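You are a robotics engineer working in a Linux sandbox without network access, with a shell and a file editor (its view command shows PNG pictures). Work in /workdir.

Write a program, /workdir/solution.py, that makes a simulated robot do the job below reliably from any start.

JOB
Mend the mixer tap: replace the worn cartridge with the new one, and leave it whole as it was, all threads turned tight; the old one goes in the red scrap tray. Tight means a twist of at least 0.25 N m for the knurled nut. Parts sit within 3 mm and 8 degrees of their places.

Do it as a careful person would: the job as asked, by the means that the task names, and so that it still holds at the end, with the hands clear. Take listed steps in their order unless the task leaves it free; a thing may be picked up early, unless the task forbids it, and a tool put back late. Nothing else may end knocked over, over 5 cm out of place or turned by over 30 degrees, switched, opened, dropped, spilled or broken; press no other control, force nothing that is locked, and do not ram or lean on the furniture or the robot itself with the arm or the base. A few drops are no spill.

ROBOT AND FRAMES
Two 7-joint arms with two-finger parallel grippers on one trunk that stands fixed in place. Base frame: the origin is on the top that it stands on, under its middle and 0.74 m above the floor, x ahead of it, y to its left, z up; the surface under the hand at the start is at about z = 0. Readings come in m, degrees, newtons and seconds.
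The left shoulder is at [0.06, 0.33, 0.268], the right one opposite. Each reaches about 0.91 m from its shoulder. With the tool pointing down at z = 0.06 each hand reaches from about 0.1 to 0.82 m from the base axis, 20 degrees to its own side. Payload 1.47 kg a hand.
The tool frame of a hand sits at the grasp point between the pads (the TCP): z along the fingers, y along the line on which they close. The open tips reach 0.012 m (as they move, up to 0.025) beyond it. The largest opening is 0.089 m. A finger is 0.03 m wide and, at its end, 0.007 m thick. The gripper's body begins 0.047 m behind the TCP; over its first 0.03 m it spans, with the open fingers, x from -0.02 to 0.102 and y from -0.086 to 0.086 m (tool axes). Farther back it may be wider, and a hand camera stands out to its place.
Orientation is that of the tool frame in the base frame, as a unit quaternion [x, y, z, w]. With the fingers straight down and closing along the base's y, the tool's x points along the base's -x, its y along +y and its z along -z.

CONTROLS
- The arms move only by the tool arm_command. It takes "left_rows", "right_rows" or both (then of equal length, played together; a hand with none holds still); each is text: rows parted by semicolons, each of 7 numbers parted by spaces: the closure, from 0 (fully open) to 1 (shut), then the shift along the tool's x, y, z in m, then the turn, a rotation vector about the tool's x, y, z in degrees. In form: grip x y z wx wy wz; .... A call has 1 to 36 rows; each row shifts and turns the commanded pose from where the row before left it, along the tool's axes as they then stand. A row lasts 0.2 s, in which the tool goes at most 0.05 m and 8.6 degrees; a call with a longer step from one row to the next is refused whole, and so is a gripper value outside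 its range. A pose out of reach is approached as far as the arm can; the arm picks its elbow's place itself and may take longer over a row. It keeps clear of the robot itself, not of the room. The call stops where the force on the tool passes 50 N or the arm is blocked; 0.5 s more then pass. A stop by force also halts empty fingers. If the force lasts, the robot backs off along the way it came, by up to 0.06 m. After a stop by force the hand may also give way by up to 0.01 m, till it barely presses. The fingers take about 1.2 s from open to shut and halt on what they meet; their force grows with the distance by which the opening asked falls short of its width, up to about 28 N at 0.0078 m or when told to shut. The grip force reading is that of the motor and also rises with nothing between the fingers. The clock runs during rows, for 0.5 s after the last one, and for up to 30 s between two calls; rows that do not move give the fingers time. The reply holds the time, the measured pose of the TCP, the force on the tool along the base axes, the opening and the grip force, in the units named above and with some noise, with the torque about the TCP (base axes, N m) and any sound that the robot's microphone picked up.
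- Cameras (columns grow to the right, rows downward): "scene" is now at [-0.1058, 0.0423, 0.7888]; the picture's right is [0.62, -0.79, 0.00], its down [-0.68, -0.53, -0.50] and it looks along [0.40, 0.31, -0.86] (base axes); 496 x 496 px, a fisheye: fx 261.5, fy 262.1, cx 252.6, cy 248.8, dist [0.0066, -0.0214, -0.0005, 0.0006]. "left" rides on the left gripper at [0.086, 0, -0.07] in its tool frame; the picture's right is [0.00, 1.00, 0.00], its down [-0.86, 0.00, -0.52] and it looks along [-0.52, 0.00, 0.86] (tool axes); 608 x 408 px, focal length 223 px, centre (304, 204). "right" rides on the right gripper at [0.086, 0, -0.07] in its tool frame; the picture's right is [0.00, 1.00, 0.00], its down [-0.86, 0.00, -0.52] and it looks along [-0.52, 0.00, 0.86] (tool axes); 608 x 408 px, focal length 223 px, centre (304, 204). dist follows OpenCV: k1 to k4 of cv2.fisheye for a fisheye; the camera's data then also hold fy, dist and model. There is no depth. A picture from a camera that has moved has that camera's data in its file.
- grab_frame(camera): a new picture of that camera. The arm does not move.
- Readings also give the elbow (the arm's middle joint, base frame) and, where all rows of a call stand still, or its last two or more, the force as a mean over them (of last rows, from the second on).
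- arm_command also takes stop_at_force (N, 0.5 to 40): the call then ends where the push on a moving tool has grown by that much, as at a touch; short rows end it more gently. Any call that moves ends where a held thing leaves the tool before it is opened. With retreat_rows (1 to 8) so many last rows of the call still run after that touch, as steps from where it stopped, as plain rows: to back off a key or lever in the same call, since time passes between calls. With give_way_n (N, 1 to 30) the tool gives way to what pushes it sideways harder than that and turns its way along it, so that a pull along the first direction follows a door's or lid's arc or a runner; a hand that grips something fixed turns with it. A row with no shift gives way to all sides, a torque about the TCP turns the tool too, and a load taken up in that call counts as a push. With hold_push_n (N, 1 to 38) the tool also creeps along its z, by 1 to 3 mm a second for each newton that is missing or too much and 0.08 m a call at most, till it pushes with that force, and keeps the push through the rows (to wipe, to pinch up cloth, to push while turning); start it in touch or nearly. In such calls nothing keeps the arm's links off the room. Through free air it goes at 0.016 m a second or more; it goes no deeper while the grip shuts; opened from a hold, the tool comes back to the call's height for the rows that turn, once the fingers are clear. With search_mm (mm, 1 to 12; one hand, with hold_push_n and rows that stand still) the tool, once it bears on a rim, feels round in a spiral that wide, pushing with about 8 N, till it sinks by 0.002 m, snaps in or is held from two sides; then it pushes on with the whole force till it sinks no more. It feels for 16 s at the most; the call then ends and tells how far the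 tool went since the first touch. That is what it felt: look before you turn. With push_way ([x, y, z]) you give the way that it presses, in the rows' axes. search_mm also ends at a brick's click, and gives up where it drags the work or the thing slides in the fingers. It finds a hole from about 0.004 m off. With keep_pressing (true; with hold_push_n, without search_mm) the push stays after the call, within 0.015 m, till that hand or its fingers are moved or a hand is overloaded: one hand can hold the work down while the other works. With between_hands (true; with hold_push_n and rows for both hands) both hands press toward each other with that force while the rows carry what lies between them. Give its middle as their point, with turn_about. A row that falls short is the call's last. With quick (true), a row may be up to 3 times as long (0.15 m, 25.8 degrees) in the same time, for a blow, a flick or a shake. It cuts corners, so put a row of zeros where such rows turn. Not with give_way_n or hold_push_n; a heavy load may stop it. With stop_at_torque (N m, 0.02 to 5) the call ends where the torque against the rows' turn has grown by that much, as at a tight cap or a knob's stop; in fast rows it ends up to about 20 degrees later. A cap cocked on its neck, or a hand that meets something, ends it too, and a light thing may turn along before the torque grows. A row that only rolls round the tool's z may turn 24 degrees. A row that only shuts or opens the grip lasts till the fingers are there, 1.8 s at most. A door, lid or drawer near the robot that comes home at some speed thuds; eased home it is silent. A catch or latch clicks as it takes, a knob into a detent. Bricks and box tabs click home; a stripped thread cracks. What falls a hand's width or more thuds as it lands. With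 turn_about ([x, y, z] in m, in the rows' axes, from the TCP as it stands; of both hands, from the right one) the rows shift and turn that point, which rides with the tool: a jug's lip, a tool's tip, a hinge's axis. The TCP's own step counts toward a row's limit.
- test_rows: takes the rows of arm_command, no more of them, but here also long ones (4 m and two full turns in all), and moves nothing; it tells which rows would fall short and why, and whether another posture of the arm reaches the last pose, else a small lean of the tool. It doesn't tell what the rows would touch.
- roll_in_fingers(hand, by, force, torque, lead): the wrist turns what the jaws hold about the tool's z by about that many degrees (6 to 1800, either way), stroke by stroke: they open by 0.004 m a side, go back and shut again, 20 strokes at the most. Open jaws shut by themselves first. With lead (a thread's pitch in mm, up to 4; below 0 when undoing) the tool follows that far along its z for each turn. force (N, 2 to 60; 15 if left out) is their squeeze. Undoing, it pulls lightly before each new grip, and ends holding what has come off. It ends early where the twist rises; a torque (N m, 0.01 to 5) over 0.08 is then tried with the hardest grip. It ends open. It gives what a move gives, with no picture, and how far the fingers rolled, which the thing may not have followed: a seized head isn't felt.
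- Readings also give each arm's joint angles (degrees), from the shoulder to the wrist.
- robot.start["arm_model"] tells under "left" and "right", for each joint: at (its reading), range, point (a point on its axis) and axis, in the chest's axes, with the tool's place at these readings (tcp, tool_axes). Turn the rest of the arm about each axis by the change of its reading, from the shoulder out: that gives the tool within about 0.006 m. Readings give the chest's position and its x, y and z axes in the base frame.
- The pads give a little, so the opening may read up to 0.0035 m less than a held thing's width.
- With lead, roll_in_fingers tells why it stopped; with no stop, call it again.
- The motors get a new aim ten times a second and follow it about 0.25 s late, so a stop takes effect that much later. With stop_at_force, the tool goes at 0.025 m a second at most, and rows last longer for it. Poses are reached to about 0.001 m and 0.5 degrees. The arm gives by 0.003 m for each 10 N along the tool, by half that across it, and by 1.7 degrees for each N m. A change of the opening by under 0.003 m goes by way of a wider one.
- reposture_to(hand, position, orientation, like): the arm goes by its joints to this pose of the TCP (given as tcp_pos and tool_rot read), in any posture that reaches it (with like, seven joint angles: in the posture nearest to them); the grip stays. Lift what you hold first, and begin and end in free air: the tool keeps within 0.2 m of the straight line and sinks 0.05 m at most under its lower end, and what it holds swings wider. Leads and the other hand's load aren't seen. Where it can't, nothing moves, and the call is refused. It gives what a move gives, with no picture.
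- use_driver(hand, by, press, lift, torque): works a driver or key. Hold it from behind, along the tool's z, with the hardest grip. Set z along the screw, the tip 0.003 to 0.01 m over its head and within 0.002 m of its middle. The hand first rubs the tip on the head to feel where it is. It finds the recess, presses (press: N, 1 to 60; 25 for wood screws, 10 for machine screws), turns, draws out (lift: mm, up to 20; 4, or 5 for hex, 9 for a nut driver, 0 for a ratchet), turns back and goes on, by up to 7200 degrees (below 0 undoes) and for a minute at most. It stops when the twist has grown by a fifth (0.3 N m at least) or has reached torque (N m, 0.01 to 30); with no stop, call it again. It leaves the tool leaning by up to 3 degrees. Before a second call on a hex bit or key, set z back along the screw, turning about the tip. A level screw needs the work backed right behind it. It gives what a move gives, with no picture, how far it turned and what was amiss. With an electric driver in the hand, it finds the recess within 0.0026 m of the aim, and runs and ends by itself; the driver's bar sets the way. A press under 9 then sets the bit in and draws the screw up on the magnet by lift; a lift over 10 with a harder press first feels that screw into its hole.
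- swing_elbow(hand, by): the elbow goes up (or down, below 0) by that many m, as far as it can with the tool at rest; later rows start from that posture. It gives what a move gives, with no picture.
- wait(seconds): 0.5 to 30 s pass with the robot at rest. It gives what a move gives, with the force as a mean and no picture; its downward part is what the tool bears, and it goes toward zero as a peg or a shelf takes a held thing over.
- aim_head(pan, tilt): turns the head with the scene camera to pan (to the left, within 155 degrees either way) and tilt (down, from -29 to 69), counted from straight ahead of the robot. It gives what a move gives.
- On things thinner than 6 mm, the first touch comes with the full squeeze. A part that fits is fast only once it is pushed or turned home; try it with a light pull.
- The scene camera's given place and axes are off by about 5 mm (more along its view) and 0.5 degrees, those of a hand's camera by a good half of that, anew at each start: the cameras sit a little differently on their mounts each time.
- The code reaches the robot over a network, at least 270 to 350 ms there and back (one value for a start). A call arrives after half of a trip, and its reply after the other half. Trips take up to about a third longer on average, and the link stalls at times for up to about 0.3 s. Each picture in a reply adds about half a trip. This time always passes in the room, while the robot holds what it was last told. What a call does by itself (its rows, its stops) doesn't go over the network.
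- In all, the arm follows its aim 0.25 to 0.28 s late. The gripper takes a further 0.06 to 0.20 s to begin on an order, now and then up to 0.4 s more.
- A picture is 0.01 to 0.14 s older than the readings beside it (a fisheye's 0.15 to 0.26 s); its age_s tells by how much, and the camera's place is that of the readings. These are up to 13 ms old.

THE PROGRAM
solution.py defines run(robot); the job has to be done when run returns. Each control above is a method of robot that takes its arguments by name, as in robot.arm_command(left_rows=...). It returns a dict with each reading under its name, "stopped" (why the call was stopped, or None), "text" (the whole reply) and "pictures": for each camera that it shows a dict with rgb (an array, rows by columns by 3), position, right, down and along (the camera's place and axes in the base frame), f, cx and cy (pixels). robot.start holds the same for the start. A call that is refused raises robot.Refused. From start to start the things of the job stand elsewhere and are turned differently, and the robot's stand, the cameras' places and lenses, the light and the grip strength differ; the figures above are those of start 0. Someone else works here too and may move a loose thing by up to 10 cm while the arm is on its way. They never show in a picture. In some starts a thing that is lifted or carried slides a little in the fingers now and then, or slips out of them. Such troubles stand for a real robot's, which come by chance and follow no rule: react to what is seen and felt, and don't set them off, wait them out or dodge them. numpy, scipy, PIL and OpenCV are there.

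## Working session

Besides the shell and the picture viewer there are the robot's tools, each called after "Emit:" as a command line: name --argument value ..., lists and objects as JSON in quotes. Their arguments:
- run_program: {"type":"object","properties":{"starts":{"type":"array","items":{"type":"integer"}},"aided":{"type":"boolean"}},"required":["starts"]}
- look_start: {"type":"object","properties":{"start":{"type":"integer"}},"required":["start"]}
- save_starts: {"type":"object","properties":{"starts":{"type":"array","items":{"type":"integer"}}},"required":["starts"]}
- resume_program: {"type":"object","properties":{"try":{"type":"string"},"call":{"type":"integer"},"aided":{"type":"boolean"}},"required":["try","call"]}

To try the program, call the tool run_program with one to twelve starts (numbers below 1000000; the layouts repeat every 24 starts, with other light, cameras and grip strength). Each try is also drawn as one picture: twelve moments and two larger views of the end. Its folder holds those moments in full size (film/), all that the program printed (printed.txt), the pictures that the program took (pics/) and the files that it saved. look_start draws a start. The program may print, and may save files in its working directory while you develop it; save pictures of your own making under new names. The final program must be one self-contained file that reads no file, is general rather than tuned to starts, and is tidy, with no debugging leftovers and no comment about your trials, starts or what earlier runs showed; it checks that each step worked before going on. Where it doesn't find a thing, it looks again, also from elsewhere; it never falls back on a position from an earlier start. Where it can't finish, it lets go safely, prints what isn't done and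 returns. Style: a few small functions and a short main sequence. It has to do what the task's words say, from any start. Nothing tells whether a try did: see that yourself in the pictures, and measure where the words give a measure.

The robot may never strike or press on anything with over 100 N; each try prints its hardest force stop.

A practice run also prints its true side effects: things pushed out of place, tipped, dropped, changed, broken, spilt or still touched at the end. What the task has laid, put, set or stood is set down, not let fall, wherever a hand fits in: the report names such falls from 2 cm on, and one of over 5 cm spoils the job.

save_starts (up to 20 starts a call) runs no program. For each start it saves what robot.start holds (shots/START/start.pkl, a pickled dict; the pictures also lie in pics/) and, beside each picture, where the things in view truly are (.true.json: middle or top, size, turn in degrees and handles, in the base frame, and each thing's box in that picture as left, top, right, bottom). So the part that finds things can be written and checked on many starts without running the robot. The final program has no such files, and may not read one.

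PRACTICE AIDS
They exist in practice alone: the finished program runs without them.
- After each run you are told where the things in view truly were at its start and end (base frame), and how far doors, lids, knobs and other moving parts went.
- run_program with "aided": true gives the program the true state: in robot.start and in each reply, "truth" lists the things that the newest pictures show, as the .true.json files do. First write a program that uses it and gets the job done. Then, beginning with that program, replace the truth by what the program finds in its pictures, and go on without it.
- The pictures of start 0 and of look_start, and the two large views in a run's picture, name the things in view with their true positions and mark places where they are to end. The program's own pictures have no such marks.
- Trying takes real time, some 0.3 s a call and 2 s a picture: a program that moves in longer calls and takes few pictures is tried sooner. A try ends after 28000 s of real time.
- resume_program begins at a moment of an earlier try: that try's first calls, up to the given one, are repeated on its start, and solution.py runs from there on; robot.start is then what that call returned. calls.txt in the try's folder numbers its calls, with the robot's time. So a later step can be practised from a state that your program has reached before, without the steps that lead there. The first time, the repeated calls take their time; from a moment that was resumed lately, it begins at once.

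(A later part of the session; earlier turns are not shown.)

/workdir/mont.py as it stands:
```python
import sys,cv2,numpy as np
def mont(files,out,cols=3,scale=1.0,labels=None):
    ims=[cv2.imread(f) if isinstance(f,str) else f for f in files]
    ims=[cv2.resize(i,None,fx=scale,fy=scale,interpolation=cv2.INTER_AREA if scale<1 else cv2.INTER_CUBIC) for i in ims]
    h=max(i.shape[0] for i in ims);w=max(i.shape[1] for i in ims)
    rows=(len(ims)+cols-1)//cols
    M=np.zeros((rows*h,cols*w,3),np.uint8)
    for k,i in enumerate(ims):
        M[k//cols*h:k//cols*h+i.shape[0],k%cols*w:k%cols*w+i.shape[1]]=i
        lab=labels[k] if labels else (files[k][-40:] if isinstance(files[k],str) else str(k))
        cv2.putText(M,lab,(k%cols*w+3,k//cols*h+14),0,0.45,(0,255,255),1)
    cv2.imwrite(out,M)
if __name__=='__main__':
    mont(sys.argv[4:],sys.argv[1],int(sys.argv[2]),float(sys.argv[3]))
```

```bash
cd /workdir && cat src/b_arm.py src/d_cell.py
```

```text
# ---------------------------------------------------------------- moving

@dataclass
class Hold:
    """How a part sits in the fingers."""
    part: Part
    yaw: float      # its turn from the hand's heading
    tilt: tuple     # the hand's pitch and bank for setting it down
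    drop: float     # from the pads down to its foot
    ready: bool     # whether it stands upright along the tool's axis


class Slipped(Exception):
    """The held part has left the fingers at about p."""

    def __init__(self, part, p, yaw=0.0):
        super().__init__(f"the {part.name} slipped from the fingers")
        self.part, self.place = part, Place(at(p, 0), yaw, part.shapes[0])


class Arm:
    """One arm. The hand's heading is the bearing of its camera side, and a pitch raises that side."""

    def __init__(self, robot, side):
        model = robot.start["arm_model"][side]
        self.robot, self.side, self.reply = robot, side, robot.start
        self.shoulder = np.add(model["point"][0], robot.start["chest position"])
        self.mirror = np.sign(model["axis"][0][2])
        self.grip, self.hold, self.parked = 0.0, None, False
        self.home = at(self.shoulder + 0.4 * unit(self.outward(self.pos)), HIGH)

    def read(self, name):
        return self.reply[f"{self.side}_{name}"]

    @property
    def pos(self):
        return np.array(self.read("tcp_pos"))

    @property
    def rot(self):
        return Rotation.from_quat(self.read("tool_rot")).as_matrix()

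    @property
    def heading(self):
        return bearing(self.rot[:, 1]) + 90

    def outward(self, p):
        """The bearing of p from the shoulder."""
        return bearing(p - self.shoulder)

    def turn(self, p, heading):
        """The wrist's roll from the middle of its range."""
        return wrap(heading - self.outward(p))

    def wrist(self, p, fingers):
        """The wrist's reach and height from the shoulder, with the TCP at p and the fingers pointing that way."""
        out = unit(self.outward(p))
        across = out - fingers * (out @ fingers)
        wrist = p - self.shoulder - 0.247 * fingers - 0.076 * across / np.linalg.norm(across)
        return wrist @ out, wrist[2]

    def overreach(self, p, fingers):
        """How far that pose would take the wrist out of its range."""
        reach, height = self.wrist(p, fingers)
        span = np.hypot(reach, height)
        return max(0, 0.085 - reach, 0.145 - span, span - 0.63, 0.13 - self.shoulder[2] - height)

    def lean(self, p):
        """The least lean of the fingers away from the shoulder with which the hand gets to p."""
        side = unit(self.outward(p) - 90)
        return next((a for a in sorted(range(-40, 50), key=abs) if not self.overreach(p, spin(side, a) @ -UP)), 60)

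    def aim(self, p, heading, pitch=0, bank=0):
        """The hand's axes at p: so tilted, or else as nearly straight down as the arm allows."""
        if pitch or bank:
            tilt = pitch * unit(heading - 90) + bank * unit(heading)
        else:
            tilt = self.lean(p) * unit(self.outward(p) - 90)
        return spin(tilt, 1) @ spin(UP, heading) @ np.diag([1.0, -1.0, -1.0])

    def rows(self, p, r, step, turn=8.0):
        """Rows straight to the pose, the last steps ever shorter."""
        shift, twist = self.rot.T @ (p - self.pos), Rotation.from_matrix(self.rot.T @ r).as_rotvec(degrees=True)
        n = int(max(np.linalg.norm(shift) / step, np.linalg.norm(twist) / turn)) + 1
        marks = np.append(np.arange(n), [n - 0.4, n - 0.1, n]) / n
        return [[*(shift @ spin(twist, a) * (b - a)), *(twist * (b - a))] for a, b in zip(marks, marks[1:])]

    def text(self, rows):
        return {f"{self.side}_rows": "; ".join(" ".join(f"{v:.5f}" for v in (self.grip, *row)) for row in rows)}

    def call(self, control, **arguments):
        """Use a control and check that the held part is still there; tell why the call stopped, if it did."""
        start = self.pos
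        try:
            self.reply = getattr(self.robot, control)(**arguments)
        except self.robot.Refused as refusal:
            raise Failed(f"the {self.side} arm refuses: {refusal}") from None
        if self.hold and self.read("width") < self.hold.part.width - ASKEW:
            hold, self.hold = self.hold, None
            raise Slipped(hold.part, (start + self.pos) / 2, self.heading + hold.yaw)
        return self.reply["stopped"]

    def play(self, rows, **options):
        """Play rows; tell why they stopped, if they did."""
        for k in range(0, len(rows), 36):
            if self.call("arm_command", **self.text(rows[k:k + 36]), **options):
                break
        return self.reply["stopped"]

    def nudge(self, forward=0.0, roll=0.0, **options):
        """Make one small step along and about the tool's axis, and come to rest."""
        return self.play([[0, 0, forward, 0, 0, roll]] + [[0] * 6] * 2, **options)

    def fingers(self, gap):
        self.grip = float(np.clip(1 - gap / OPENING, 0, 1))
        self.play([[0] * 6])

    def roll(self, angle, step=24.0, lead=0.0, **options):
        """Turn about the tool's axis, clockwise from above, advancing by lead a turn."""
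        n = int(abs(angle) / (step + 1e-6)) + 1
        return self.play([[0, 0, lead * angle / 360 / n, 0, 0, angle / n]] * n, **options)

    def check_reach(self, p, r):
        if f"{self.side} hand would fall short" in self.robot.test_rows(**self.text(self.rows(p, r, 4, 180))):
            raise Failed(f"the {self.side} hand would fall short")

    def move(self, p, r, step=0.035, slack=0.015):
        """Go straight to a pose; among the things, unless going up, slowly and ready to stop."""
        if p[2] < min(HOVER - 0.03, self.pos[2] + 0.02):
            stopped = self.play(self.rows(p, r, step, 3), stop_at_force=12)
        else:
            stopped = self.play(self.rows(p, r, step))
        if stopped or np.linalg.norm(self.pos - p) > slack:
            raise Failed(f"the {self.side} hand did not get through: {stopped or 'out of reach'}")

    def settle(self, p, r):
        """Go to a pose close by, exactly."""
        for _ in range(2):
            if np.linalg.norm(self.pos - p) > 0.0008 or np.linalg.norm(self.rot - r) > 0.02:
                self.move(p, r, 0.02)

    def feel(self, p, force):
        """Go slowly toward p; tell whether the hand touched something on the way."""
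        return bool(self.play(self.rows(p, self.rot, 0.003), stop_at_force=force))

    def rise(self, z):
        """Go straight up; a tilted hand straightens only above the things."""
        if self.pos[2] < HOVER - 0.05 and self.rot[2, 2] > -0.95:
            self.move(at(self.pos, HOVER - 0.03), self.rot, slack=0.1)
        if self.pos[2] < z - 0.01:
            self.move(at(self.pos, z), self.aim(at(self.pos, z), self.heading), slack=0.05)

    def repose(self, p, r, joints):
        """Go to a pose by the joints, in the posture nearest to these; where the robot finds no way, ask it again."""
        pose = {"position": p.tolist(), "orientation": Rotation.from_matrix(r).as_quat().tolist()}
        for _ in range(3):
            with suppress(Failed):
                stopped = self.call("reposture_to", hand=self.side, like=[float(j) for j in joints], **pose)
                break
        else:
            stopped = "no way found"
        if stopped:
            raise Failed(f"the {self.side} arm did not get through: {stopped}")

    def swing(self, p, heading):
        """Go by the joints to p, with the elbow up in the arm's own plane."""
        upper, fore, r = 0.2977, 0.3512, self.aim(p, heading)
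        reach, height = self.wrist(p, r[:, 2])
        d = np.clip(np.hypot(reach, height), 0.1, 0.64)
        lift = np.degrees(np.arctan2(reach, height) - np.arccos((upper**2 + d**2 - fore**2) / (2 * upper * d))) - 10
        bend = 203 - np.degrees(np.arccos((upper**2 + fore**2 - d**2) / (2 * upper * fore)))
        self.repose(p, r, [self.mirror * self.outward(p), lift, 0, bend, 0,
                           180 - lift - bend - self.lean(p), -self.mirror * self.turn(p, heading)])

    def park(self, parked=True):
        """Stand upright, out of the way of the other arm and the head camera, or come down, where the arm began."""
        if parked != self.parked:
            out = self.outward(self.home)
            self.rise(HIGH)
            self.swing(self.home, out)
            if parked:
                p = self.shoulder + 0.12 * unit(out) + 0.86 * UP
                self.repose(p, self.aim(p, out, 175), [self.mirror * out, -9, 0, 49, 0, -35, 0])
            self.parked = parked

    def arc(self, p):
        """The points that the hand passes as it swings to p."""
        ends = [(self.outward(q), apart(q, self.shoulder)) for q in (self.pos, p)]
        return np.array([self.shoulder + reach * unit(angle) for angle, reach in np.linspace(*ends, 30)])


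# ---------------------------------------------------------------- finding things, and room among them

# Points of a hand in its tool frame: all over it, and round what one open finger hides from the camera.
HAND = np.array([*product((-0.015, 0.015), (-0.042, 0.042), (TIPS, 0.008, -0.008)),
                 *product((-0.015, 0.015), (-0.07, -0.045, 0.045, 0.07), [-0.028]),
                 *product(np.linspace(-0.02, 0.1, 7), np.linspace(-0.08, 0.08, 9), [-0.047]), (0.115, 0, -0.07),
                 *product((-0.05, 0, 0.05), (-0.05, 0, 0.05), (-0.1, -0.15, -0.2, -0.25))])
FINGER = np.array([*product((-0.016, 0.016), (0.044, 0.052), [0.014]),
                   *product((-0.02, 0.02), (0.035, 0.086), [-0.047])])


def on_tap(place):
    return place.p[2] > 0.05


def strain(turn):
    """The drawback of a roll of the wrist near the end of its range."""
    return 0.01 * (turn / 140)**4 + (abs(turn) > 166)


def crowding(room, points, margin):
    """How badly the points come nearer to the things than the margin."""
    levels = np.maximum(0, np.searchsorted(LEVELS, points[:, 2]) - 1)
    return np.sum(np.maximum(0, 1 - room[(levels, *cells(points).T)] / margin)**3)


class Cell:
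    """The robot and what it knows: where it has seen the bare table, and where the things are."""

    def __init__(self, robot):
        self.robot, self.arms = robot, [Arm(robot, side) for side in ("left", "right")]
        self.mounts = {camera: np.zeros(6) for camera in ("left", "right", "scene")}
        self.table = apart(GRID, 0) < 0.3           # maps: the table's top,
        self.bare = np.zeros(GRID.shape[:2], bool)  # where it was seen free,
        self.inset = None                           # and the distance from its edge
        self.places, self.hints, self.fitter = {}, {}, None
        self.tried, self.spots = [], []             # the poses and viewpoints that have not led to success

    @property
    def tap(self):
        return self.places[TAP]

    def look(self, camera):
        """Take a picture, and note where it shows the bare table."""
        picture = self.robot.grab_frame(camera=camera)["pictures"][camera]
        view = View(picture, GRID[self.table][::7], self.mounts[camera])
        self.bare |= (view.sample(view.colours["table"], GRID) > 0.7) & (apart(GRID, view.eye) < 1.5 * view.eye[2])
        return view

    def room(self, ignore=None, area=True):
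        """For each level and cell, the distance to the nearest thing. What is unknown in the area counts as tall."""
        known, filled = np.zeros(GRID.shape[:2], np.uint8), np.zeros((len(LEVELS), *GRID.shape[:2]), np.uint8)
        for part, place in self.places.items():
            for corners in (place.put(corners) for _, corners in place.shape.pieces):
                outline = cv2.fillConvexPoly(0 * known, cv2.convexHull(cells(corners)[:, ::-1].copy()), 1)
                known |= outline
                if part is not ignore:
                    filled[(LEVELS > corners[:, 2].min() - 0.02) & (LEVELS < corners[:, 2].max() + 0.003)] |= outline
        unknown = np.uint8(area & ~(self.bare & self.table) & (cv2.dilate(known, np.ones((11, 11))) == 0))
        filled |= cv2.morphologyEx(unknown, cv2.MORPH_OPEN, np.ones((4, 4)))
        return np.array([distances(level == 0) for level in filled])

    def awkward(self, points, *arms):
        """How far the points lie outside the region where these arms work at ease, a helper's elbow over the table."""
        cost = 0
        for arm in self.arms:
            reach = apart(points, arm.shoulder)
            cost += np.maximum(0, (0.22 if set(arms) == {arm} else 0.28) - reach)
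            if arm in arms:
                cost += np.maximum(0, reach - 0.6) + np.maximum(0, arm.shoulder[0] - 0.1 - points[..., 0])
            if arm in arms and arm is not self.fitter:
                elbow = arm.shoulder - (points - arm.shoulder) * np.maximum(0, 0.42 / (reach[..., None] + 1e-6) - 1)
                cost += 5 * np.maximum(0, min(0.14, lookup(self.inset, arm.shoulder)) - lookup(self.inset, elbow))
        return cost

    def nearest(self, p):
        return min(self.arms, key=lambda arm: apart(p, arm.shoulder))

    def arm_for(self, p, wanted=None):
        """The arm that works best at p; the wanted one, if it works well enough."""
        return min(self.arms, key=lambda a: apart(p, a.shoulder) + 10 * self.awkward(p, a) - 0.5 * (a is wanted))

    def travel(self, arm, p, r):
        """Park the other arm; move this hand up, across (high where it passes anything tall) and down to a pose."""
        for each in sorted(self.arms, key=lambda each: each is arm):
            each.park(each is not arm)
        heading = bearing(r[:, 1]) + 90
        if apart(arm.pos, p) > 0.015 or np.linalg.norm(arm.rot - r) > 0.3:
            room = lookup(self.room(area=self.table)[-1], arm.arc(p))
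            top = at(p, max(p[2], HOVER if room.min() > min(0.12, room[0] - 0.02, room[-1] - 0.02) else HIGH))
            arm.rise(top[2])
            arm.swing(top, heading)
            if np.linalg.norm(arm.rot - r) > 0.3:
                arm.move(at(p, max(p[2], HOVER)), r, slack=0.06)
        if np.linalg.norm(arm.pos - p) > 0.002 or np.linalg.norm(arm.rot - r) > 0.03:
            arm.check_reach(p, r)
            arm.move(p, r)

    def hover(self, arm, options, part):
        """Of some (drawback, p, r), choose the pose with the most room that has not failed yet; stop short of it."""
        room = self.room(ignore=part)

        def cost(option):
            drawback, p, r = option
            wrist = p - 0.25 * r[:, 2] - 0.06 * UP
            forearm = np.linspace(wrist, wrist - 0.12 * unit(arm.outward(wrist)), 3)
            return (drawback + strain(arm.turn(p, bearing(r[:, 1]) + 90))
                    + 0.08 * crowding(room, p + HAND @ r.T, 0.035)
                    + 0.5 * (wrist[2] < 0.17) * crowding(room, forearm, 0.2)
                    + sum(5 * arm.overreach(p - back * r[:, 2], r[:, 2]) for back in (0, STANDOFF))
                    + sum(0.4 for q, s in self.tried if apart(p, q) < 0.02 and np.linalg.norm(r - s) < 0.6))

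        for _, p, r in sorted(options, key=cost)[:4]:
            with suppress(Failed):
                self.tried.append((p, r))
                self.travel(arm, p + STANDOFF * (UP if arm.hold else -r[:, 2]), r)
                arm.check_reach(p, r)
                return p, r
        raise Failed(f"the {arm.side} hand cannot get down there")

    def map_table(self, views):
        """Take the rectangle round the largest bare patch for the table, less the robot's own feet."""
        self.bare &= np.any([view.sample(view.off_hue - 0.12, GRID) < 0 for view in views], 0)
        sure = cv2.morphologyEx(np.uint8(self.bare), cv2.MORPH_OPEN, np.ones((9, 9)))
        outlines, _ = cv2.findContours(sure, cv2.RETR_EXTERNAL, cv2.CHAIN_APPROX_NONE)
        if not outlines:
            raise Failed("the table is not to be seen")
        corners = cv2.boxPoints(cv2.minAreaRect(max(outlines, key=cv2.contourArea)))
        self.table = cv2.fillConvexPoly(0 * sure, np.int32(corners), 1) > 0
        self.inset = distances(self.table) - distances(~self.table)
        for foot in np.zeros(3), *(arm.shoulder for arm in self.arms):
            self.table &= apart(GRID, foot) > 0.06

    def survey(self):
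        """Look round with the head camera, and note where the tap and the tray are, or may be hidden."""
        for arm in self.arms:
            arm.park()
        views = []
        for pan in 0, -60, 60:
            self.robot.aim_head(pan=pan, tilt=69)
            views.append(self.look("scene"))
        self.map_table(views)
        hidden = peaks(distances(self.table & ~self.bare) - 0.03, 0.25, 6)
        hidden.sort(key=lambda p: self.awkward(p, self.arm_for(p)))
        for part in TAP, TRAY:
            found = sorted((view.search(part.shapes, self.table) for view in views), key=lambda place: -place.score)
            self.hints[part] = [place.p for place in found if place.score] + hidden
            if found[0].score > SURE:
                self.places[part] = found[0]
        if self.hints[TAP]:
            self.fitter = self.nearest(self.hints[TAP][0])

    def peek(self, arm, target):
        """Take a picture from as nearly over the target as the hand gets at ease, from a spot not yet used."""
        cost = apart(GRID, target) + 20 * np.maximum(0, 0.145 - self.room()[-1]) + 4 * self.awkward(GRID, arm)
        spot = at(GRID.reshape(-1, 3)[np.argmin(cost + sum(apart(GRID, spot) < 0.06 for spot in self.spots))], HOVER)
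        self.spots.append(spot)
        turn = arm.turn(spot, bearing(target - spot)) % 180 - 90 if apart(target, spot) > 0.04 else 0
        if not arm.hold and arm.grip:
            arm.fingers(OPENING)
        self.travel(arm, spot, arm.aim(spot, arm.outward(spot) + turn))
        view = self.look(arm.side)
        for side in -1, 1:
            view.blank(arm.pos + FINGER * (1, side, 1) @ arm.rot.T)
        return view

    def sight(self, part, arm, target):
        """The best match of a thing around the target, with the other things that are seen there painted over."""
        view = self.peek(arm, target)
        for other in [other for other in self.places if other not in (part, TRAY)]:
            place = self.places[other]
            if other is not TAP and not on_tap(place):
                place = view.fit(place.shape, place.p, 0.04)
                if place.score <= other.sure:
                    continue
            for colour, corners in place.shape.pieces:
                if colour != "wood" or part is WORN:
                    view.blank(place.put(corners))
        if part in (HANDLE, DOME, NUT):
            view.colours["table"] = np.maximum(view.colours["table"], view.colours["wood"])
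        near = (apart(GRID, arm.pos) < 0.35) | (apart(GRID, target) < 0.15)
        return view.search(part.shapes, self.table & near, [target])

    def find(self, part, holder=None):
        """Look for a thing where it was or seemed to be, then ever farther around. A new place has to be seen twice."""
        known = [at(self.places[part].p, 0)] if part in self.places else []
        targets, seen = known + self.hints.get(part, []), list(known)
        targets += sorted(peaks(self.room()[0] - 0.06, 0.18, 24), key=lambda p: apart(p, targets[0] if targets else 0))
        for target in targets[:10 if known else 20]:
            arm = holder or self.arm_for(known[0] if known else target, self.fitter)
            with suppress(Failed):
                for _ in range(2):
                    place = self.sight(part, arm, target)
                    if place.score < part.sure:
                        break
                    self.places[part] = place
                    if any(apart(p, place.p) < 0.02 for p in seen):
                        self.spots = []
                        return place
                    target = place.p
                    seen.append(target)
        raise Failed(f"the {part.name} is nowhere to be seen")

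    def sight_dots(self, arm, rough):
        """Look at the tap's dots from several sides; give each sighting's view, point on the tap, and pixel."""
        seen = []
        for y in -0.06, -0.03, -0.1:
            for turn, z in (120, HOVER), (40, HIGH), (-40, HOVER), (-120, HIGH):
                p = rough.put(np.array([0, y, z]))
                self.travel(arm, p, arm.aim(p, arm.outward(p) + turn))
                view = self.look(arm.side)
                block = view.refine(view.match(rough, 15))
                for colour, centre in DOTS.items():
                    shape = Shape(piece(colour, (circle(0.008), BLOCK_TOP)), 1, "wood")
                    dot = view.fit(shape, block.put(centre), 0.008)
                    if dot.score > 2 * SURE:
                        seen.append((view, centre + BLOCK_TOP * UP, view.project(dot.p + BLOCK_TOP * UP)))
            if len(seen) >= 7:
                break
        return seen

    def measure_tap(self):
        """Fix the tap's place, and the mount of the fitter's camera with it."""
        rough = self.find(TAP)
        self.fitter = self.nearest(rough.p)
        seen = self.sight_dots(self.fitter, rough)

        def misfit(x):
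            tap = Place(at(x[:2], 0), x[2])
            for view, _, _ in seen:
                view.remount(x[3:])
            return np.concatenate([view.project(tap.put(point)) - pixel for view, point, pixel in seen] + [40 * x[3:]])

        guess = [*rough.p[:2], rough.yaw, *np.zeros(6)]
        result = least_squares(misfit, guess, loss="soft_l1", f_scale=0.3, x_scale="jac")
        if len(seen) < 5 or np.median(np.abs(result.fun)) > 0.5:
            raise Failed("the tap cannot be measured")
        self.mounts[self.fitter.side] = result.x[3:]
        self.places[TAP] = replace(rough, p=at(result.x[:2], 0), yaw=result.x[2])
        self.hints[NEW] = [self.tap.p]
        for part in WORN, NUT, DOME, HANDLE:
            self.places[part] = Place(at(self.tap.p, part.seat), self.tap.yaw, part.shapes[0])
```

```bash
cd /workdir && cat src/e_job.py; cat dev/t21.py; cat dev/hook.py
```

```text
# ---------------------------------------------------------------- handling

def best_grip(part, place):
    """The height of the pinch, the turns of the hand from the part, and the pitch, that suit the way the part lies."""
    if place.upright:
        return part.grip - PADS, range(0, 360, 180 if part is HANDLE else 15), 0
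    if place.axis[2] < -0.5:
        return (0.017, (90, 270), PRONE) if part is HANDLE else (0.012, range(0, 360, 15), PRONE)
    if part is HANDLE:
        return 0.025, (0, 180), 0
    return place.shape.pieces[0][1][:, 2].mean(), (0, -15, 15, 180, 165, 195), 0 if part is WORN else PRONE


def grasps(cell, arm, part, place):
    """The (drawback, position, axes) of the ways to take the part."""
    height, turns, best_pitch = best_grip(part, place)
    pinch = place.p + height * UP
    for turn, pitch in product(turns, [0] if on_tap(place) else [0, PRONE]):
        r = arm.aim(pinch + PADS * UP, place.yaw + turn, pitch)
        p = pinch - PADS * r[:, 2]
        tips = p + np.array([*product((-0.015, 0.015), (-0.035, 0.035), [TIPS])]) @ r.T
        drawback = 0.2 * ((pitch != best_pitch) + abs(r[2, 1]) + abs(place.axis @ r[:, 1]))
        if part in (NEW, HANDLE) and place.upright:
            drawback += strain(cell.fitter.turn(cell.tap.p, cell.tap.yaw + turn))
        if part is not WORN and place.axis @ r[:, 0] < -0.7:
            drawback += 0.3
        yield drawback, p + max(0, place.p[2] + 0.001 - tips[:, 2].min()) * UP, r


def approach(cell, arm, part):
    """Bring the open fingers over the part, look at it once more, and give the pose in which to take it."""
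    for _ in range(3):
        place = cell.places[part]
        p, r = cell.hover(arm, grasps(cell, arm, part, place), part)
        if on_tap(place):
            return p, r
        view = cell.look(arm.side)
        same, other = view.refine(view.match(place, 25)), best(view.fit(shape, place.p, 0.015) for shape in part.shapes)
        if max(same.score, other.score) < 0.6 * SURE:
            break
        cell.places[part] = same if same.score > 0.9 * other.score else other
        if cell.places[part] is same:
            turned = spin(UP, same.yaw - place.yaw)
            return same.p + turned @ (p - place.p), turned @ r
    raise Failed(f"the {part.name} is not where it was")


def hold_on(arm, part, place, exact):
    """Check the grip, and tell how the part sits in it and how the hand has to tilt to set it down."""
    x, y, z = arm.rot.T @ place.axis
    misfit = abs(arm.read("width") - part.width)
    ready = exact and place.upright and z < -0.999 and misfit < 0.003
    if not ready and (part in (NUT, DOME) if on_tap(place) else misfit > ASKEW):
        raise Failed(f"the fingers did not get the {part.name}")
    if place.upright or part is WORN or x < -0.7:
        tilt = (0 if ready else round(np.degrees(np.arcsin(arm.rot[2, 0]))), 0)
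    else:
        tilt = (0, -BANKED * np.sign(y)) if abs(y) > 0.7 else (RAISED, 0)
    return Hold(part, place.yaw - arm.heading, tilt, part.grip - PADS if place.upright else 0.022, ready)


def pick(cell, arm, part):
    """Take the part from where it was last found, and lift it clear."""
    arm.fingers(part.width + 0.035)
    p, r = approach(cell, arm, part)
    place = cell.places[part]
    arm.settle(p - STANDOFF * r[:, 2], r)
    short = arm.feel(p, 5) * np.linalg.norm(arm.pos - p)
    if short > 0.025:
        raise Failed(f"the fingers met something beside the {part.name}")
    arm.settle(p if short < 0.003 else arm.pos + 0.002 * UP, r)
    arm.fingers(0)
    arm.hold = hold_on(arm, part, place, short < 0.003)
    cell.tried.clear()
    if part is NUT and on_tap(place):
        unscrew(cell, arm)
    del cell.places[part]
    lift = max(0.03, on_tap(place) * (part.entry + 0.008 - place.p[2]))
    arm.move(arm.pos + lift * UP - 0.1 * at(r[:, 2], 0), arm.rot, 0.01)


def release(cell, arm, p):
    """Let go of the part, which stands at p, and draw back."""
    hold, arm.hold = arm.hold, None
    if hold:
        cell.places[hold.part] = Place(p, arm.heading + hold.yaw, hold.part.shapes[0])
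    arm.fingers(arm.read("width") + 0.016)
    if arm.rot[2, 2] > -0.99:
        arm.play([[0, 0, -0.01, 0, 0, 0]] * 4)
    arm.rise(HOVER)


def set_down(cell, arm, spots):
    """Stand the held part on the handiest of the spots."""
    hold, options = arm.hold, []
    for (rank, spot), turn in product(enumerate(spots), range(-135, 136, 15)):
        pinch = spot + hold.drop * UP
        r = arm.aim(pinch + PADS * UP, arm.outward(spot) + turn, *hold.tilt)
        options.append((0.02 * rank + 0.2 * abs(r[2, 1]), pinch - PADS * r[:, 2], r))
    p, r = cell.hover(arm, options, hold.part)
    if not arm.feel(p - 0.04 * UP, 3) or arm.pos[2] > p[2] + 0.025:
        raise Failed(f"the {hold.part.name} does not come to stand")
    cell.tried.clear()
    release(cell, arm, at(p + PADS * r[:, 2], 0))


def lay_aside(cell, arm, next_arm):
    """Stand the held part on free table near the tap, off the edge and in reach of the arm that will take it."""
    room, size = cell.room(), max(apart(corners, 0).max() for _, corners in arm.hold.part.shapes[0].pieces)
    merit = (2 + 6 * np.minimum(room[0], size + 0.045) + 1.5 * np.minimum(room[0], 0.13) + 4 * np.minimum(room[4], 0.12)
             + 1.5 * np.minimum(room[-1], 0.22) + 2 * np.minimum(cell.inset, 0.25)
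             - apart(GRID, cell.tap.p) - 8 * cell.awkward(GRID, arm, next_arm))
    set_down(cell, arm, peaks(merit, 0.08, 8))


def make_room(cell, place):
    """Lay a part that crowds this place elsewhere."""
    for other in HANDLE, DOME, NUT, NEW:
        if not on_tap(cell.places[other]) and 0 < apart(cell.places[other].p, place.p) < 0.08:
            with suppress(Failed):
                arm = cell.arm_for(cell.find(other).p, cell.fitter)
                pick(cell, arm, other)
                lay_aside(cell, arm, cell.fitter)
            free_hands(cell)


def take(cell, part, wanted):
    """Get the part upright into the wanted hand, by way of the table where that hand cannot take it so."""
    for _ in range(6):
        place = cell.places[part] if on_tap(cell.places[part]) else cell.find(part)
        if cell.tried and not on_tap(place):
            make_room(cell, place)
        arm = cell.arm_for(place.p, wanted)
        pick(cell, arm, part)
        if arm is wanted and (arm.hold.ready or part is WORN):
            return
        lay_aside(cell, arm, wanted)
    raise Failed(f"the {part.name} cannot be taken upright")


def regrip(cell, arm, turn):
    """Take the nut afresh, with the wrist at that turn and the fingertips clear of the tap's shoulder."""
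    p, hold = at(cell.tap.p, NUT.seat + NUT.grip + 0.003), arm.hold
    arm.hold, cell.places[NUT] = None, Place(at(p, NUT.seat), shape=NUT.shapes[0])
    arm.fingers(NUT.width + 0.012)
    arm.roll(arm.turn(p, arm.heading) - turn)
    arm.settle(p, arm.aim(p, arm.outward(p) + turn))
    arm.fingers(0)
    if abs(arm.read("width") - NUT.width) > 0.004:
        raise Slipped(NUT, p)
    arm.hold = hold


def unscrew(cell, arm):
    """Turn the nut till it follows a light pull."""
    for _ in range(12):
        z = arm.pos[2]
        arm.nudge(forward=-0.003)
        if arm.pos[2] > z + 0.002:
            return
        regrip(cell, arm, -STROKE / 2)
        arm.roll(-STROKE, 20, 2 * PITCH)
    raise Failed("the nut does not come off")


def screw_on(cell, arm):
    """Run the nut down till it bears, then tighten it in small steps."""
    for _ in range(12):
        regrip(cell, arm, STROKE / 2)
        if arm.roll(STROKE, 8, 2 * PITCH, stop_at_torque=0.12):
            twists = [0]
            while len(twists) < 12 and twists[-1] < 1.6 * TIGHT:
                arm.nudge(roll=1.2)
                twists.append(arm.read("ft_torque")[2])
            if max(twists) > 1.25 * TIGHT:
                return
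    raise Failed("the nut does not get tight")


def insert(cell, arm):
    """Lower the held part onto the tap, feeling round, and turning it to and fro if it is keyed."""
    part, keyed = arm.hold.part, arm.hold.part in (NEW, HANDLE)
    goal = at(cell.tap.p, part.seat + part.grip + (3 * PITCH if part is NUT else 0))
    r = arm.aim(goal, cell.tap.yaw - arm.hold.yaw if keyed else arm.outward(goal))
    above = at(goal, part.entry + part.grip + 0.012)
    cell.travel(arm, above, r)
    arm.settle(above, r)

    def sunk():
        arm.feel(at(arm.pos, goal[2] - 0.003), 5)
        return arm.pos[2] < goal[2] + 0.0015

    for sway in 0, 0, 8, 20, 35:
        if sunk():
            return
        arm.nudge(hold_push_n=8, search_mm=4)
        for angle in (sway, -2 * sway, sway) if keyed and sway else ():
            if sunk():
                return
            arm.roll(angle, 2, hold_push_n=5, stop_at_torque=0.15)
    if not engaged(cell, arm):
        raise Failed(f"the {part.name} does not go on")


def engaged(cell, arm):
    """Whether the held part is so far down on the tap that it will stay there."""
    part = arm.hold.part
    return apart(arm.pos, cell.tap.p) < 0.01 and arm.pos[2] - part.grip < part.seat + 0.011


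def press_home(cell, part):
    """Press on the part with the fingertips; note and give how far over its seat it sits, if it is on the tap."""
    arm, place = cell.fitter, cell.places[part]
    home = at(cell.tap.p, part.seat + part.top + TIPS)
    r = arm.aim(home, min(place.yaw - 90, place.yaw + 90, key=lambda heading: abs(arm.turn(home, heading))))
    above = home + (part.entry - part.seat + 0.008) * UP
    arm.fingers(part.gap)
    cell.travel(arm, above, r)
    arm.settle(above, r)
    arm.feel(home - 0.007 * UP, 10)
    proud = arm.pos[2] - home[2]
    arm.rise(HOVER)
    cocked = min(0.01, proud / 2) if part in (NUT, DOME) else 0
    cell.places[part] = replace(place, p=at(home, part.seat + proud - cocked) if proud > -0.003 else at(place.p, 0))
    return proud


# ---------------------------------------------------------------- the job

def inspect(cell, part):
    """Find the tap, and make sure that the spare part is there before anything is taken off."""
    cell.survey()
    cell.measure_tap()
    cell.find(part)


def remove(cell, part):
    """Take the part off the tap, lay it aside and see that it is there."""
    if on_tap(cell.places[part]):
        take(cell, part, cell.fitter)
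        lay_aside(cell, cell.fitter, cell.fitter)
    cell.find(part)


def scrap(cell, part):
    """Set the part down in the tray and see that it is there."""
    arm = cell.arm_for(cell.find(TRAY).p, cell.fitter)
    take(cell, part, arm)
    set_down(cell, arm, [cell.find(TRAY, arm).p + 0.004 * UP])
    tray = cell.find(TRAY)
    if (np.abs((cell.find(part).p - tray.p) @ spin(UP, tray.yaw))[:2] > (0.055, 0.04)).any():
        raise Failed(f"the {part.name} is not in the tray")


def fit(cell, part):
    """Put the part on the tap and feel that it sits on its seat."""
    arm = cell.fitter
    take(cell, part, arm)
    insert(cell, arm)
    if part is NUT:
        screw_on(cell, arm)
    release(cell, arm, at(cell.tap.p, part.seat))
    if abs(press_home(cell, part)) > 0.002:
        raise Failed(f"the {part.name} does not sit on its seat")


def leave(cell, _):
    """Take both arms well clear."""
    for arm in cell.arms:
        arm.park()


def free_hands(cell):
    """Leave what a hand holds on the tap or the table, and draw the hands back."""
    for arm in cell.arms:
        if arm.hold and not engaged(cell, arm):
            arm.move(at(arm.pos, max(HOVER, arm.pos[2])), arm.rot, 0.015)
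            lay_aside(cell, arm, arm)
        elif arm.pos[2] < HOVER - 0.005:
            release(cell, arm, at(arm.pos, arm.pos[2] - arm.hold.part.grip) if arm.hold else None)


def attempt(cell, step, part):
    """Do a step, beginning again from where things then are if it goes wrong; tell whether it got done."""
    for again in range(12):
        try:
            free_hands(cell)
            if again and part in cell.places and not cell.places[part].score:
                press_home(cell, part)
            step(cell, part)
            return True
        except (Failed, Slipped) as failure:
            print(f"{step.__name__} {part.name}: {failure}")
            if isinstance(failure, Slipped):
                cell.places[failure.part] = failure.place
    return False


def run(robot):
    cell = Cell(robot)
    steps = [(inspect, NEW), (remove, HANDLE), (remove, DOME), (remove, NUT), (scrap, WORN),
             (fit, NEW), (fit, NUT), (fit, DOME), (fit, HANDLE)]
    while steps and attempt(cell, *steps[0]):
        steps.pop(0)
    attempt(cell, leave, TAP)
    undone = ", ".join(f"{step.__name__} {part.name}" for step, part in steps)
    print(f"Not done: {undone}." if steps else "The tap is mended.")
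__name__='x'
exec(open('/workdir/dev/t19.py').read())
def resight(d,ks,part):
    c,R=replay(d,3); arm=c.arms[0]; c.places.pop(TRAY,None)
    for k in ks:
        r=R[k-1]; arm=[a for a in c.arms if a.side==r['side']][0]
        c.places={TAP:c.tap}
        for n,t in r['seen'].items():
            if n in PARTS and not t.get('tilt',0)>20 and PARTS[n] is not part: c.places[PARTS[n]]=foot(t)
        arm.reply={arm.side+'_tcp_pos':r['pos'],arm.side+'_tool_rot':Rotation.from_matrix(r['rot']).as_quat()}
        def peek(arm,target):
            view=View(r['P'],GRID[c.table][::7],r['mount'])
            for side in -1,1: view.blank(arm.pos + FINGER * (1, side, 1) @ arm.rot.T)
            return view
        c.peek=peek; t0=time.time()
        q=c.sight(part,arm,c.tap.p); t=r['seen'][[n for n in PARTS if PARTS[n] is part][0]]
        print(k,'%.2f'%q.score,part.shapes.index(q.shape) if q.shape else None,q.p,'true',t['centre'],t['tilt'],'%.1f s'%(time.time()-t0))
if len(sys.argv)>1: resight(sys.argv[1],range(int(sys.argv[3]),int(sys.argv[4])+1),globals()[sys.argv[2]])


# ======== development logging only
import builtins, os, pickle, sys, time, traceback
np.set_printoptions(suppress=True, linewidth=220, precision=4)
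SUMMARY, SEEN, LAST, NLOOK, CLOCK = [], {}, {}, [0], [0]
TNAME = {'handle': 'tap handle', 'scrap tray': 'scrap'}
def log(*a):
    with open('log.txt', 'a') as f: builtins.print('%6.1f' % CLOCK[0], *a, file=f)
def print(*a):
    log('PRINT', *a); SUMMARY.append('%d:' % CLOCK[0] + ' '.join(map(str, a))[:110])
    if sum('nowhere' in s for s in SUMMARY) >= 2 or len(SUMMARY) > 9: raise KeyboardInterrupt
def true_place(part):
    t = SEEN.get(TNAME.get(part.name, part.name))
    if part is TAP: return TRUE_TAP[0], None
    if not t: return None, None
    if part is TRAY: return Place(at(t['top'], 0), t['yaw']), t
    return Place(at(np.array(t['centre']) - (0.0315 * unit(t['yaw']) if part is HANDLE else 0), t['foot_top_z'][0]), t['yaw']), t
TRUE_TAP = [None]
def versus(part, place):
    q, t = true_place(part)
    if q is None: return 'score %.2f at %s (no truth)' % (place.score, place.p)
    fresh = t is None or t in LAST.get('truth', [])
    return 'score %.2f shape %s at %s err %s yaw %.1f%s%s' % (place.score, part.shapes.index(place.shape) if place.shape in part.shapes else None, place.p,
        np.round((place.p - q.p)[:2] * 1e3, 1), wrap(place.yaw - q.yaw), ' tilt %s' % t['tilt'] if t and t.get('tilt') else '', '' if fresh else ' STALE')
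class Proxy:
    def __init__(s, robot): s.robot = robot; s.start = robot.start; s.Refused = robot.Refused
    def __getattr__(s, name):
        def f(**k):
            try: r = getattr(s.robot, name)(**k)
            except s.robot.Refused as e: log('REFUSED', name, e, str(k)[:200]); SUMMARY.append('%d REFUSED' % CLOCK[0]); raise
            CLOCK[0] = r.get('t', CLOCK[0])
            if name == 'grab_frame':
                LAST.clear(); LAST.update(r)
                for t in r.get('truth', []): SEEN[t['name']] = t
            elif name == 'test_rows':
                if any('fall short' in x for x in r): log('  test_rows short', [str(v)[:150] for x, v in r.items() if 'fall short' in x])
            elif name != 'aim_head':
                side = k.get('hand') or ('left' if 'left_rows' in k else 'right'); g = lambda n: r.get(side + '_' + n)
                heard = [l for l in r['text'].split('\n') if l.startswith(('heard', 'the ' + side))]
                R = Rotation.from_quat(g('tool_rot')).as_matrix()
                log('  ', sys._getframe(2).f_back.f_code.co_name if name == 'arm_command' else name, side[0], g('tcp_pos'), 'h %.1f lean %.1f' % (bearing(R[:, 1]) + 90, np.degrees(np.arccos(min(1, -R[2, 2])))),
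                    'F', g('mean force') or g('contact_force'), 'T', g('ft_torque'), 'w', g('width'), 'J', np.int32(g('joint angles')), *heard, (r['stopped'] or '')[:75])
                if 'crack' in r['text']: SUMMARY.append('CRACK')
                if 'leant' in r['text']: SUMMARY.append('%d LEANT' % CLOCK[0])
            return r
        return f
_look = Cell.look
def look(self, camera, tag=None):
    view = _look(self, camera); NLOOK[0] += 1; tag = tag or sys._getframe(1).f_code.co_name
    arm = [a for a in self.arms if a.side == camera] or self.arms
    os.makedirs('data', exist_ok=True)
    pickle.dump(dict(P=view.picture, truth=LAST.get('truth', []), seen=dict(SEEN), tag=tag, side=arm[0].side, pos=arm[0].pos, rot=arm[0].rot, width=arm[0].read('width'),
                     mount=self.mounts[camera], part=CURRENT[0] and CURRENT[0].name), open('data/%03d_%s.pkl' % (NLOOK[0], tag), 'wb'))
    log('LOOK', NLOOK[0], tag)
    for part, place in self.places.items():
        q, t = true_place(part)
        if part is not TAP and t in LAST.get('truth', []) and not t.get('tilt', 0) > 20 and apart(q.p, place.p) > 0.02: log('MOVED', part.name, place.p, q.p)
    return view
Cell.look = look
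CURRENT = [None]
def traced(owner, name, after=None, before=None):
    f = getattr(owner, name) if owner else globals()[name]
    def g(*a, **k):
        if before: before(*a, **k)
        r = f(*a, **k)
        if after: after(r, *a, **k)
        return r
    g.__name__ = name
    setattr(owner, name, g) if owner else globals().__setitem__(name, g)
def setcur(c, part, *a): CURRENT[0] = part
DEPTH = [0]
def b_search(*a): DEPTH[0] = 1
def a_search(r, v, shapes, *a):
    DEPTH[0] = 0; part = [p for p in (TAP, TRAY, HANDLE, DOME, NUT, NEW, WORN) if p.shapes is shapes][0]; log('SEARCH', part.name, versus(part, r))
def a_fit(r, v, shape, *a):
    if not DEPTH[0]: log('FIT', versus(CURRENT[0], r) if shape in CURRENT[0].shapes and shape.ground != 'wood' else 'other %.2f' % r.score)
traced(View, 'search', a_search, b_search); traced(View, 'fit', a_fit)
traced(Cell, 'find', None, setcur)
def a_tap(r, c):
    log('TAP', versus(TAP, c.tap), 'fitter', c.fitter.side, 'mount', np.round(c.mounts[c.fitter.side] * 1e3, 1))
    if TRUE_TAP[0]: SUMMARY.append('tap err %s %.1f' % (np.round((c.tap.p - TRUE_TAP[0].p)[:2] * 1e3, 1), wrap(c.tap.yaw - TRUE_TAP[0].yaw)))
traced(Cell, 'measure_tap', a_tap)
def b_unused(c):
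    pass
def in_hand(c, arm, *a):
    if 'truth' not in c.robot.start: return
    CURRENT[0] = arm.hold.part; bare = c.bare.copy(); look(c, arm.side, 'held'); c.bare = bare
    q, t = true_place(arm.hold.part)
    if t: log('HELD', arm.hold.part.name, 'in tool', np.round(arm.rot.T @ (q.p - arm.pos) * 1e3, 1), 'centre', np.round(arm.rot.T @ (t['centre'] - arm.pos) * 1e3, 1), 'yaw err %.1f' % wrap(arm.heading + arm.hold.yaw - q.yaw), 'tilt', t['tilt'], 'tilt', arm.hold.tilt)
traced(None, 'set_down', None, in_hand); traced(None, 'insert', None, in_hand)
traced(None, 'pick', None, lambda c, arm, part: (setcur(c, part), log('PICK', part.name, arm.side)))
def a_press(r, c, part):
    log('PRESS', part.name, 'proud %.1f' % (r * 1e3))
    if 'truth' in c.robot.start: look(c, c.fitter.side, 'pressed'); log('TRUE', true_place(part)[1])
traced(None, 'press_home', a_press)
def a_step(r, c, step, part):
    log('STEP', step.__name__, part.name, r)
    room = c.room(); cv2.imwrite('room.png', np.uint8(np.clip(np.dstack([room[0], room[5], room[-1]]) * 2500 + 40 * c.table[..., None], 0, 255)))
traced(None, 'attempt', a_step)
_run = run
def run(robot):
    for t in robot.start.get('truth', []): SEEN[t['name']] = t
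    class Lazy:
        def __getitem__(s, k): return Place(at(SEEN['trim dome']['centre'], 0), SEEN['tap handle']['yaw']) if s.v is None and 'trim dome' in SEEN and 'tap handle' in SEEN else s.v
        v = None
    global TRUE_TAP
    TRUE_TAP = Lazy()
    traced(Cell, 'measure_tap', lambda r, c: setattr(TRUE_TAP, 'v', TRUE_TAP[0]))
    t0 = time.process_time()
    try: _run(Proxy(robot))
    except KeyboardInterrupt: SUMMARY.append('ABORT')
    except Exception: log(traceback.format_exc()); SUMMARY.append(traceback.format_exc()[-400:])
    builtins.print(SUMMARY, 'cpu %d t %d' % (time.process_time() - t0, CLOCK[0]))
```

```bash
cd /workdir && grep -nE "SEARCH|LOOK|PRINT|PICK|STEP|FIT" runs/034_start88/log.txt | sed -n 55,150p | cut -c1-170; cat dev/t19.py; cat dev/dv.py
```

```text
158: 289.9 LOOK 19 held
167: 314.4 LOOK 20 peek
168: 314.4 FIT other 0.32
169: 314.4 FIT other 0.15
170: 314.4 FIT other 0.50
171: 314.4 SEARCH knurled nut score 0.56 shape 0 at [ 0.3044 -0.2087  0.    ] err [-0.6 -0.7] yaw 57.0
172: 314.4 STEP remove knurled nut True
179: 331.0 LOOK 21 peek
180: 331.0 FIT other 0.00
181: 331.0 FIT other 0.37
182: 331.0 FIT other 0.19
183: 331.0 FIT other 0.00
184: 331.0 SEARCH scrap tray score 0.43 shape 0 at [0.2936 0.3802 0.    ] err [-1.4  0.2] yaw 0.2
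185: 331.0 PICK worn cartridge right
198: 364.7 LOOK 22 held
208: 387.4 LOOK 23 peek
209: 387.4 FIT other 0.05
210: 387.4 FIT other 0.05
211: 387.4 FIT other 0.46
212: 387.4 FIT other 0.54
213: 387.4 SEARCH worn cartridge score 0.26 shape 1 at [ 0.4942 -0.2609  0.    ] err [ 220.2 -137.9] yaw -146.5
215: 396.1 LOOK 24 peek
217: 396.1 FIT other 0.31
218: 396.1 FIT other 0.00
219: 396.1 FIT other 0.00
220: 396.1 FIT other 0.16
221: 396.1 SEARCH worn cartridge score 0.21 shape 1 at [ 0.5048 -0.2516  0.    ] err [ 230.8 -128.6] yaw -64.0
222: 396.1 PICK worn cartridge right
227: 415.6 LOOK 25 approach
228: 415.6 FIT score 0.04 shape 0 at [ 0.5137 -0.2384  0.    ] err [ 239.7 -115.4] yaw -60.9 STALE
229: 415.6 FIT score 0.02 shape 1 at [ 0.4876 -0.2372  0.    ] err [ 213.6 -114.2] yaw -144.6 STALE
230: 415.6 PRINT scrap worn cartridge: the worn cartridge is not where it was
240: 441.2 LOOK 26 peek
241: 441.2 FIT other 0.00
242: 441.2 FIT other 0.37
243: 441.2 FIT other 0.17
244: 441.2 FIT other 0.00
245: 441.2 FIT other 0.00
246: 441.2 SEARCH scrap tray score 0.43 shape 0 at [0.2933 0.3801 0.    ] err [-1.7  0.1] yaw -0.2
253: 461.2 LOOK 27 peek
255: 461.2 FIT other 0.30
256: 461.2 FIT other 0.00
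257: 461.2 FIT other 0.00
258: 461.2 FIT other 0.26
259: 461.2 SEARCH worn cartridge score 0.39 shape 0 at [ 0.2746 -0.1237  0.    ] err [ 0.6 -0.7] yaw -4.6
261: 467.9 LOOK 28 peek
262: 467.9 FIT other 0.05
263: 467.9 FIT other 0.05
264: 467.9 FIT other 0.47
265: 467.9 FIT other 0.55
266: 467.9 SEARCH worn cartridge score 0.27 shape 1 at [ 0.4942 -0.2599  0.    ] err [ 220.2 -136.9] yaw -147.1
267: 467.9 PICK worn cartridge right
272: 493.5 LOOK 29 approach
274: 493.5 FIT score 0.04 shape 0 at [ 0.5006 -0.2505  0.    ] err [ 226.6 -127.5] yaw 15.4
275: 493.5 FIT score 0.20 shape 1 at [ 0.5019 -0.2579  0.    ] err [ 227.9 -134.9] yaw -59.6
280: 514.3 LOOK 30 approach
281: 514.3 FIT score 0.03 shape 0 at [ 0.4968 -0.2749  0.    ] err [ 222.8 -151.9] yaw -77.1 STALE
282: 514.3 FIT score 0.02 shape 1 at [ 0.4818 -0.2628  0.    ] err [ 207.8 -139.8] yaw 11.6 STALE
283: 514.3 PRINT scrap worn cartridge: the worn cartridge is not where it was
293: 541.0 LOOK 31 peek
294: 541.0 FIT other 0.00
295: 541.0 FIT other 0.34
296: 541.0 FIT other 0.15
297: 541.0 FIT other 0.00
298: 541.0 FIT other 0.00
299: 541.0 SEARCH scrap tray score 0.42 shape 0 at [0.2935 0.3803 0.    ] err [-1.5  0.3] yaw -0.2
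306: 560.1 LOOK 32 peek
308: 560.1 FIT other 0.30
309: 560.1 FIT other 0.00
310: 560.1 FIT other 0.00
311: 560.1 FIT other 0.24
312: 560.1 SEARCH worn cartridge score 0.22 shape 1 at [ 0.503  -0.2776  0.    ] err [ 229.  -154.6] yaw -53.4
313: 560.1 PICK worn cartridge right
318: 578.3 LOOK 33 approach
319: 578.3 FIT score 0.04 shape 0 at [ 0.4983 -0.2778  0.    ] err [ 224.3 -154.8] yaw -68.4 STALE
320: 578.3 FIT score 0.02 shape 1 at [ 0.4875 -0.2858  0.    ] err [ 213.5 -162.8] yaw 27.9 STALE
321: 578.3 PRINT scrap worn cartridge: the worn cartridge is not where it was
331: 605.9 LOOK 34 peek
332: 605.9 FIT other 0.00
333: 605.9 FIT other 0.36
334: 605.9 FIT other 0.15
335: 605.9 FIT other 0.00
336: 605.9 FIT other 0.00
337: 605.9 SEARCH scrap tray score 0.42 shape 0 at [0.2936 0.3802 0.    ] err [-1.4  0.2] yaw -0.2
344: 628.3 LOOK 35 peek
346: 628.3 FIT other 0.33
347: 628.3 FIT other 0.00
348: 628.3 FIT other 0.00
349: 628.3 FIT other 0.18
350: 628.3 SEARCH worn cartridge score 0.22 shape 1 at [ 0.5021 -0.2948  0.    ] err [ 228.1 -171.8] yaw -54.0
351: 628.3 PICK worn cartridge right
356: 649.2 LOOK 36 approach
357: 649.2 FIT score 0.01 shape 0 at [ 0.4984 -0.2888  0.    ] err [ 224.4 -165.8] yaw -37.1 STALE
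358: 649.2 FIT score 0.01 shape 1 at [ 0.4999 -0.2843  0.    ] err [ 225.9 -161.3] yaw -58.4 STALE
359: 649.2 PRINT scrap worn cartridge: the worn cartridge is not where it was
369: 674.7 LOOK 37 peek
exec(open('/workdir/dev/vload.py').read())
import types
def replay(d,n=3):
    s=int(d.split('start')[1]); st=pickle.load(open(f'shots/{s%24}/start.pkl','rb')); R=recs(d); it=iter(R)
    robot=types.SimpleNamespace(start=st,aim_head=lambda **k:None,grab_frame=lambda camera:{'pictures':{camera:next(it)['P']}})
    c=Cell(robot)
    for a in c.arms: a.park=lambda *a:None
    c.survey(); c.places[TAP]=tappose(R[5]['seen'])
    for r in R[3:n]: c.look(r['side'])
    return c,R
if __name__=='__main__':
  ims=[];names=[]
  for s in (1,4,8,10,12,14,17,20):
    c,R=replay(f'runs/029_start{s}',13); r=c.room()
    im=np.uint8(np.clip(np.dstack([r[0],r[4],r[-1]])*1200+90*(r[-1]>0)[...,None]+30*c.table[...,None],0,255))
    for p in c.hints[TRAY]: cv2.circle(im,tuple(map(int,cells(p)[::-1])),3,(0,255,0),-1)
    cv2.circle(im,tuple(map(int,cells(c.tap.put(np.array([.56,-.13,0])))[::-1])),10,(0,0,255),1)
    ims.append(np.ascontiguousarray(im[::-1,::-1])); names.append(str(s))
  mont(ims,'v/m.png',4,1.2,names)
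import sys,pickle,glob,cv2,numpy as np
sys.path.insert(0,'/workdir')
from mont import mont
fs=sys.argv[3:]
mont([pickle.load(open(f,'rb'))['P']['rgb'][:,:,::-1].copy() for f in fs],'/workdir/v/m.png',int(sys.argv[1]),float(sys.argv[2]),[f[5:].replace('/data','')[:-4] for f in fs])
```

```bash
cd /workdir && python3 dev/dv.py 2 1.3 runs/034_start88/data/02[3478]*.pkl; sed -n 369,420p runs/034_start88/log.txt | grep -E "SEARCH|LOOK|PICK|PRINT" | cut -c1-150
```

```text
 674.7 LOOK 37 peek
 674.7 SEARCH scrap tray score 0.43 shape 0 at [0.2936 0.3804 0.    ] err [-1.4  0.4] yaw -0.7
 693.5 LOOK 38 peek
 693.5 SEARCH worn cartridge score 0.22 shape 1 at [ 0.5024 -0.3217  0.    ] err [ 228.4 -198.7] yaw -70.2 STALE
 701.6 LOOK 39 peek
 701.6 SEARCH worn cartridge score 0.37 shape 0 at [ 0.2748 -0.1236  0.    ] err [ 0.8 -0.6] yaw -3.4
 707.5 LOOK 40 peek
 707.5 SEARCH worn cartridge score 0.39 shape 0 at [ 0.2758 -0.1241  0.    ] err [ 1.8 -1.1] yaw 0.4
 707.5 PICK worn cartridge left
 730.5 LOOK 41 approach
```

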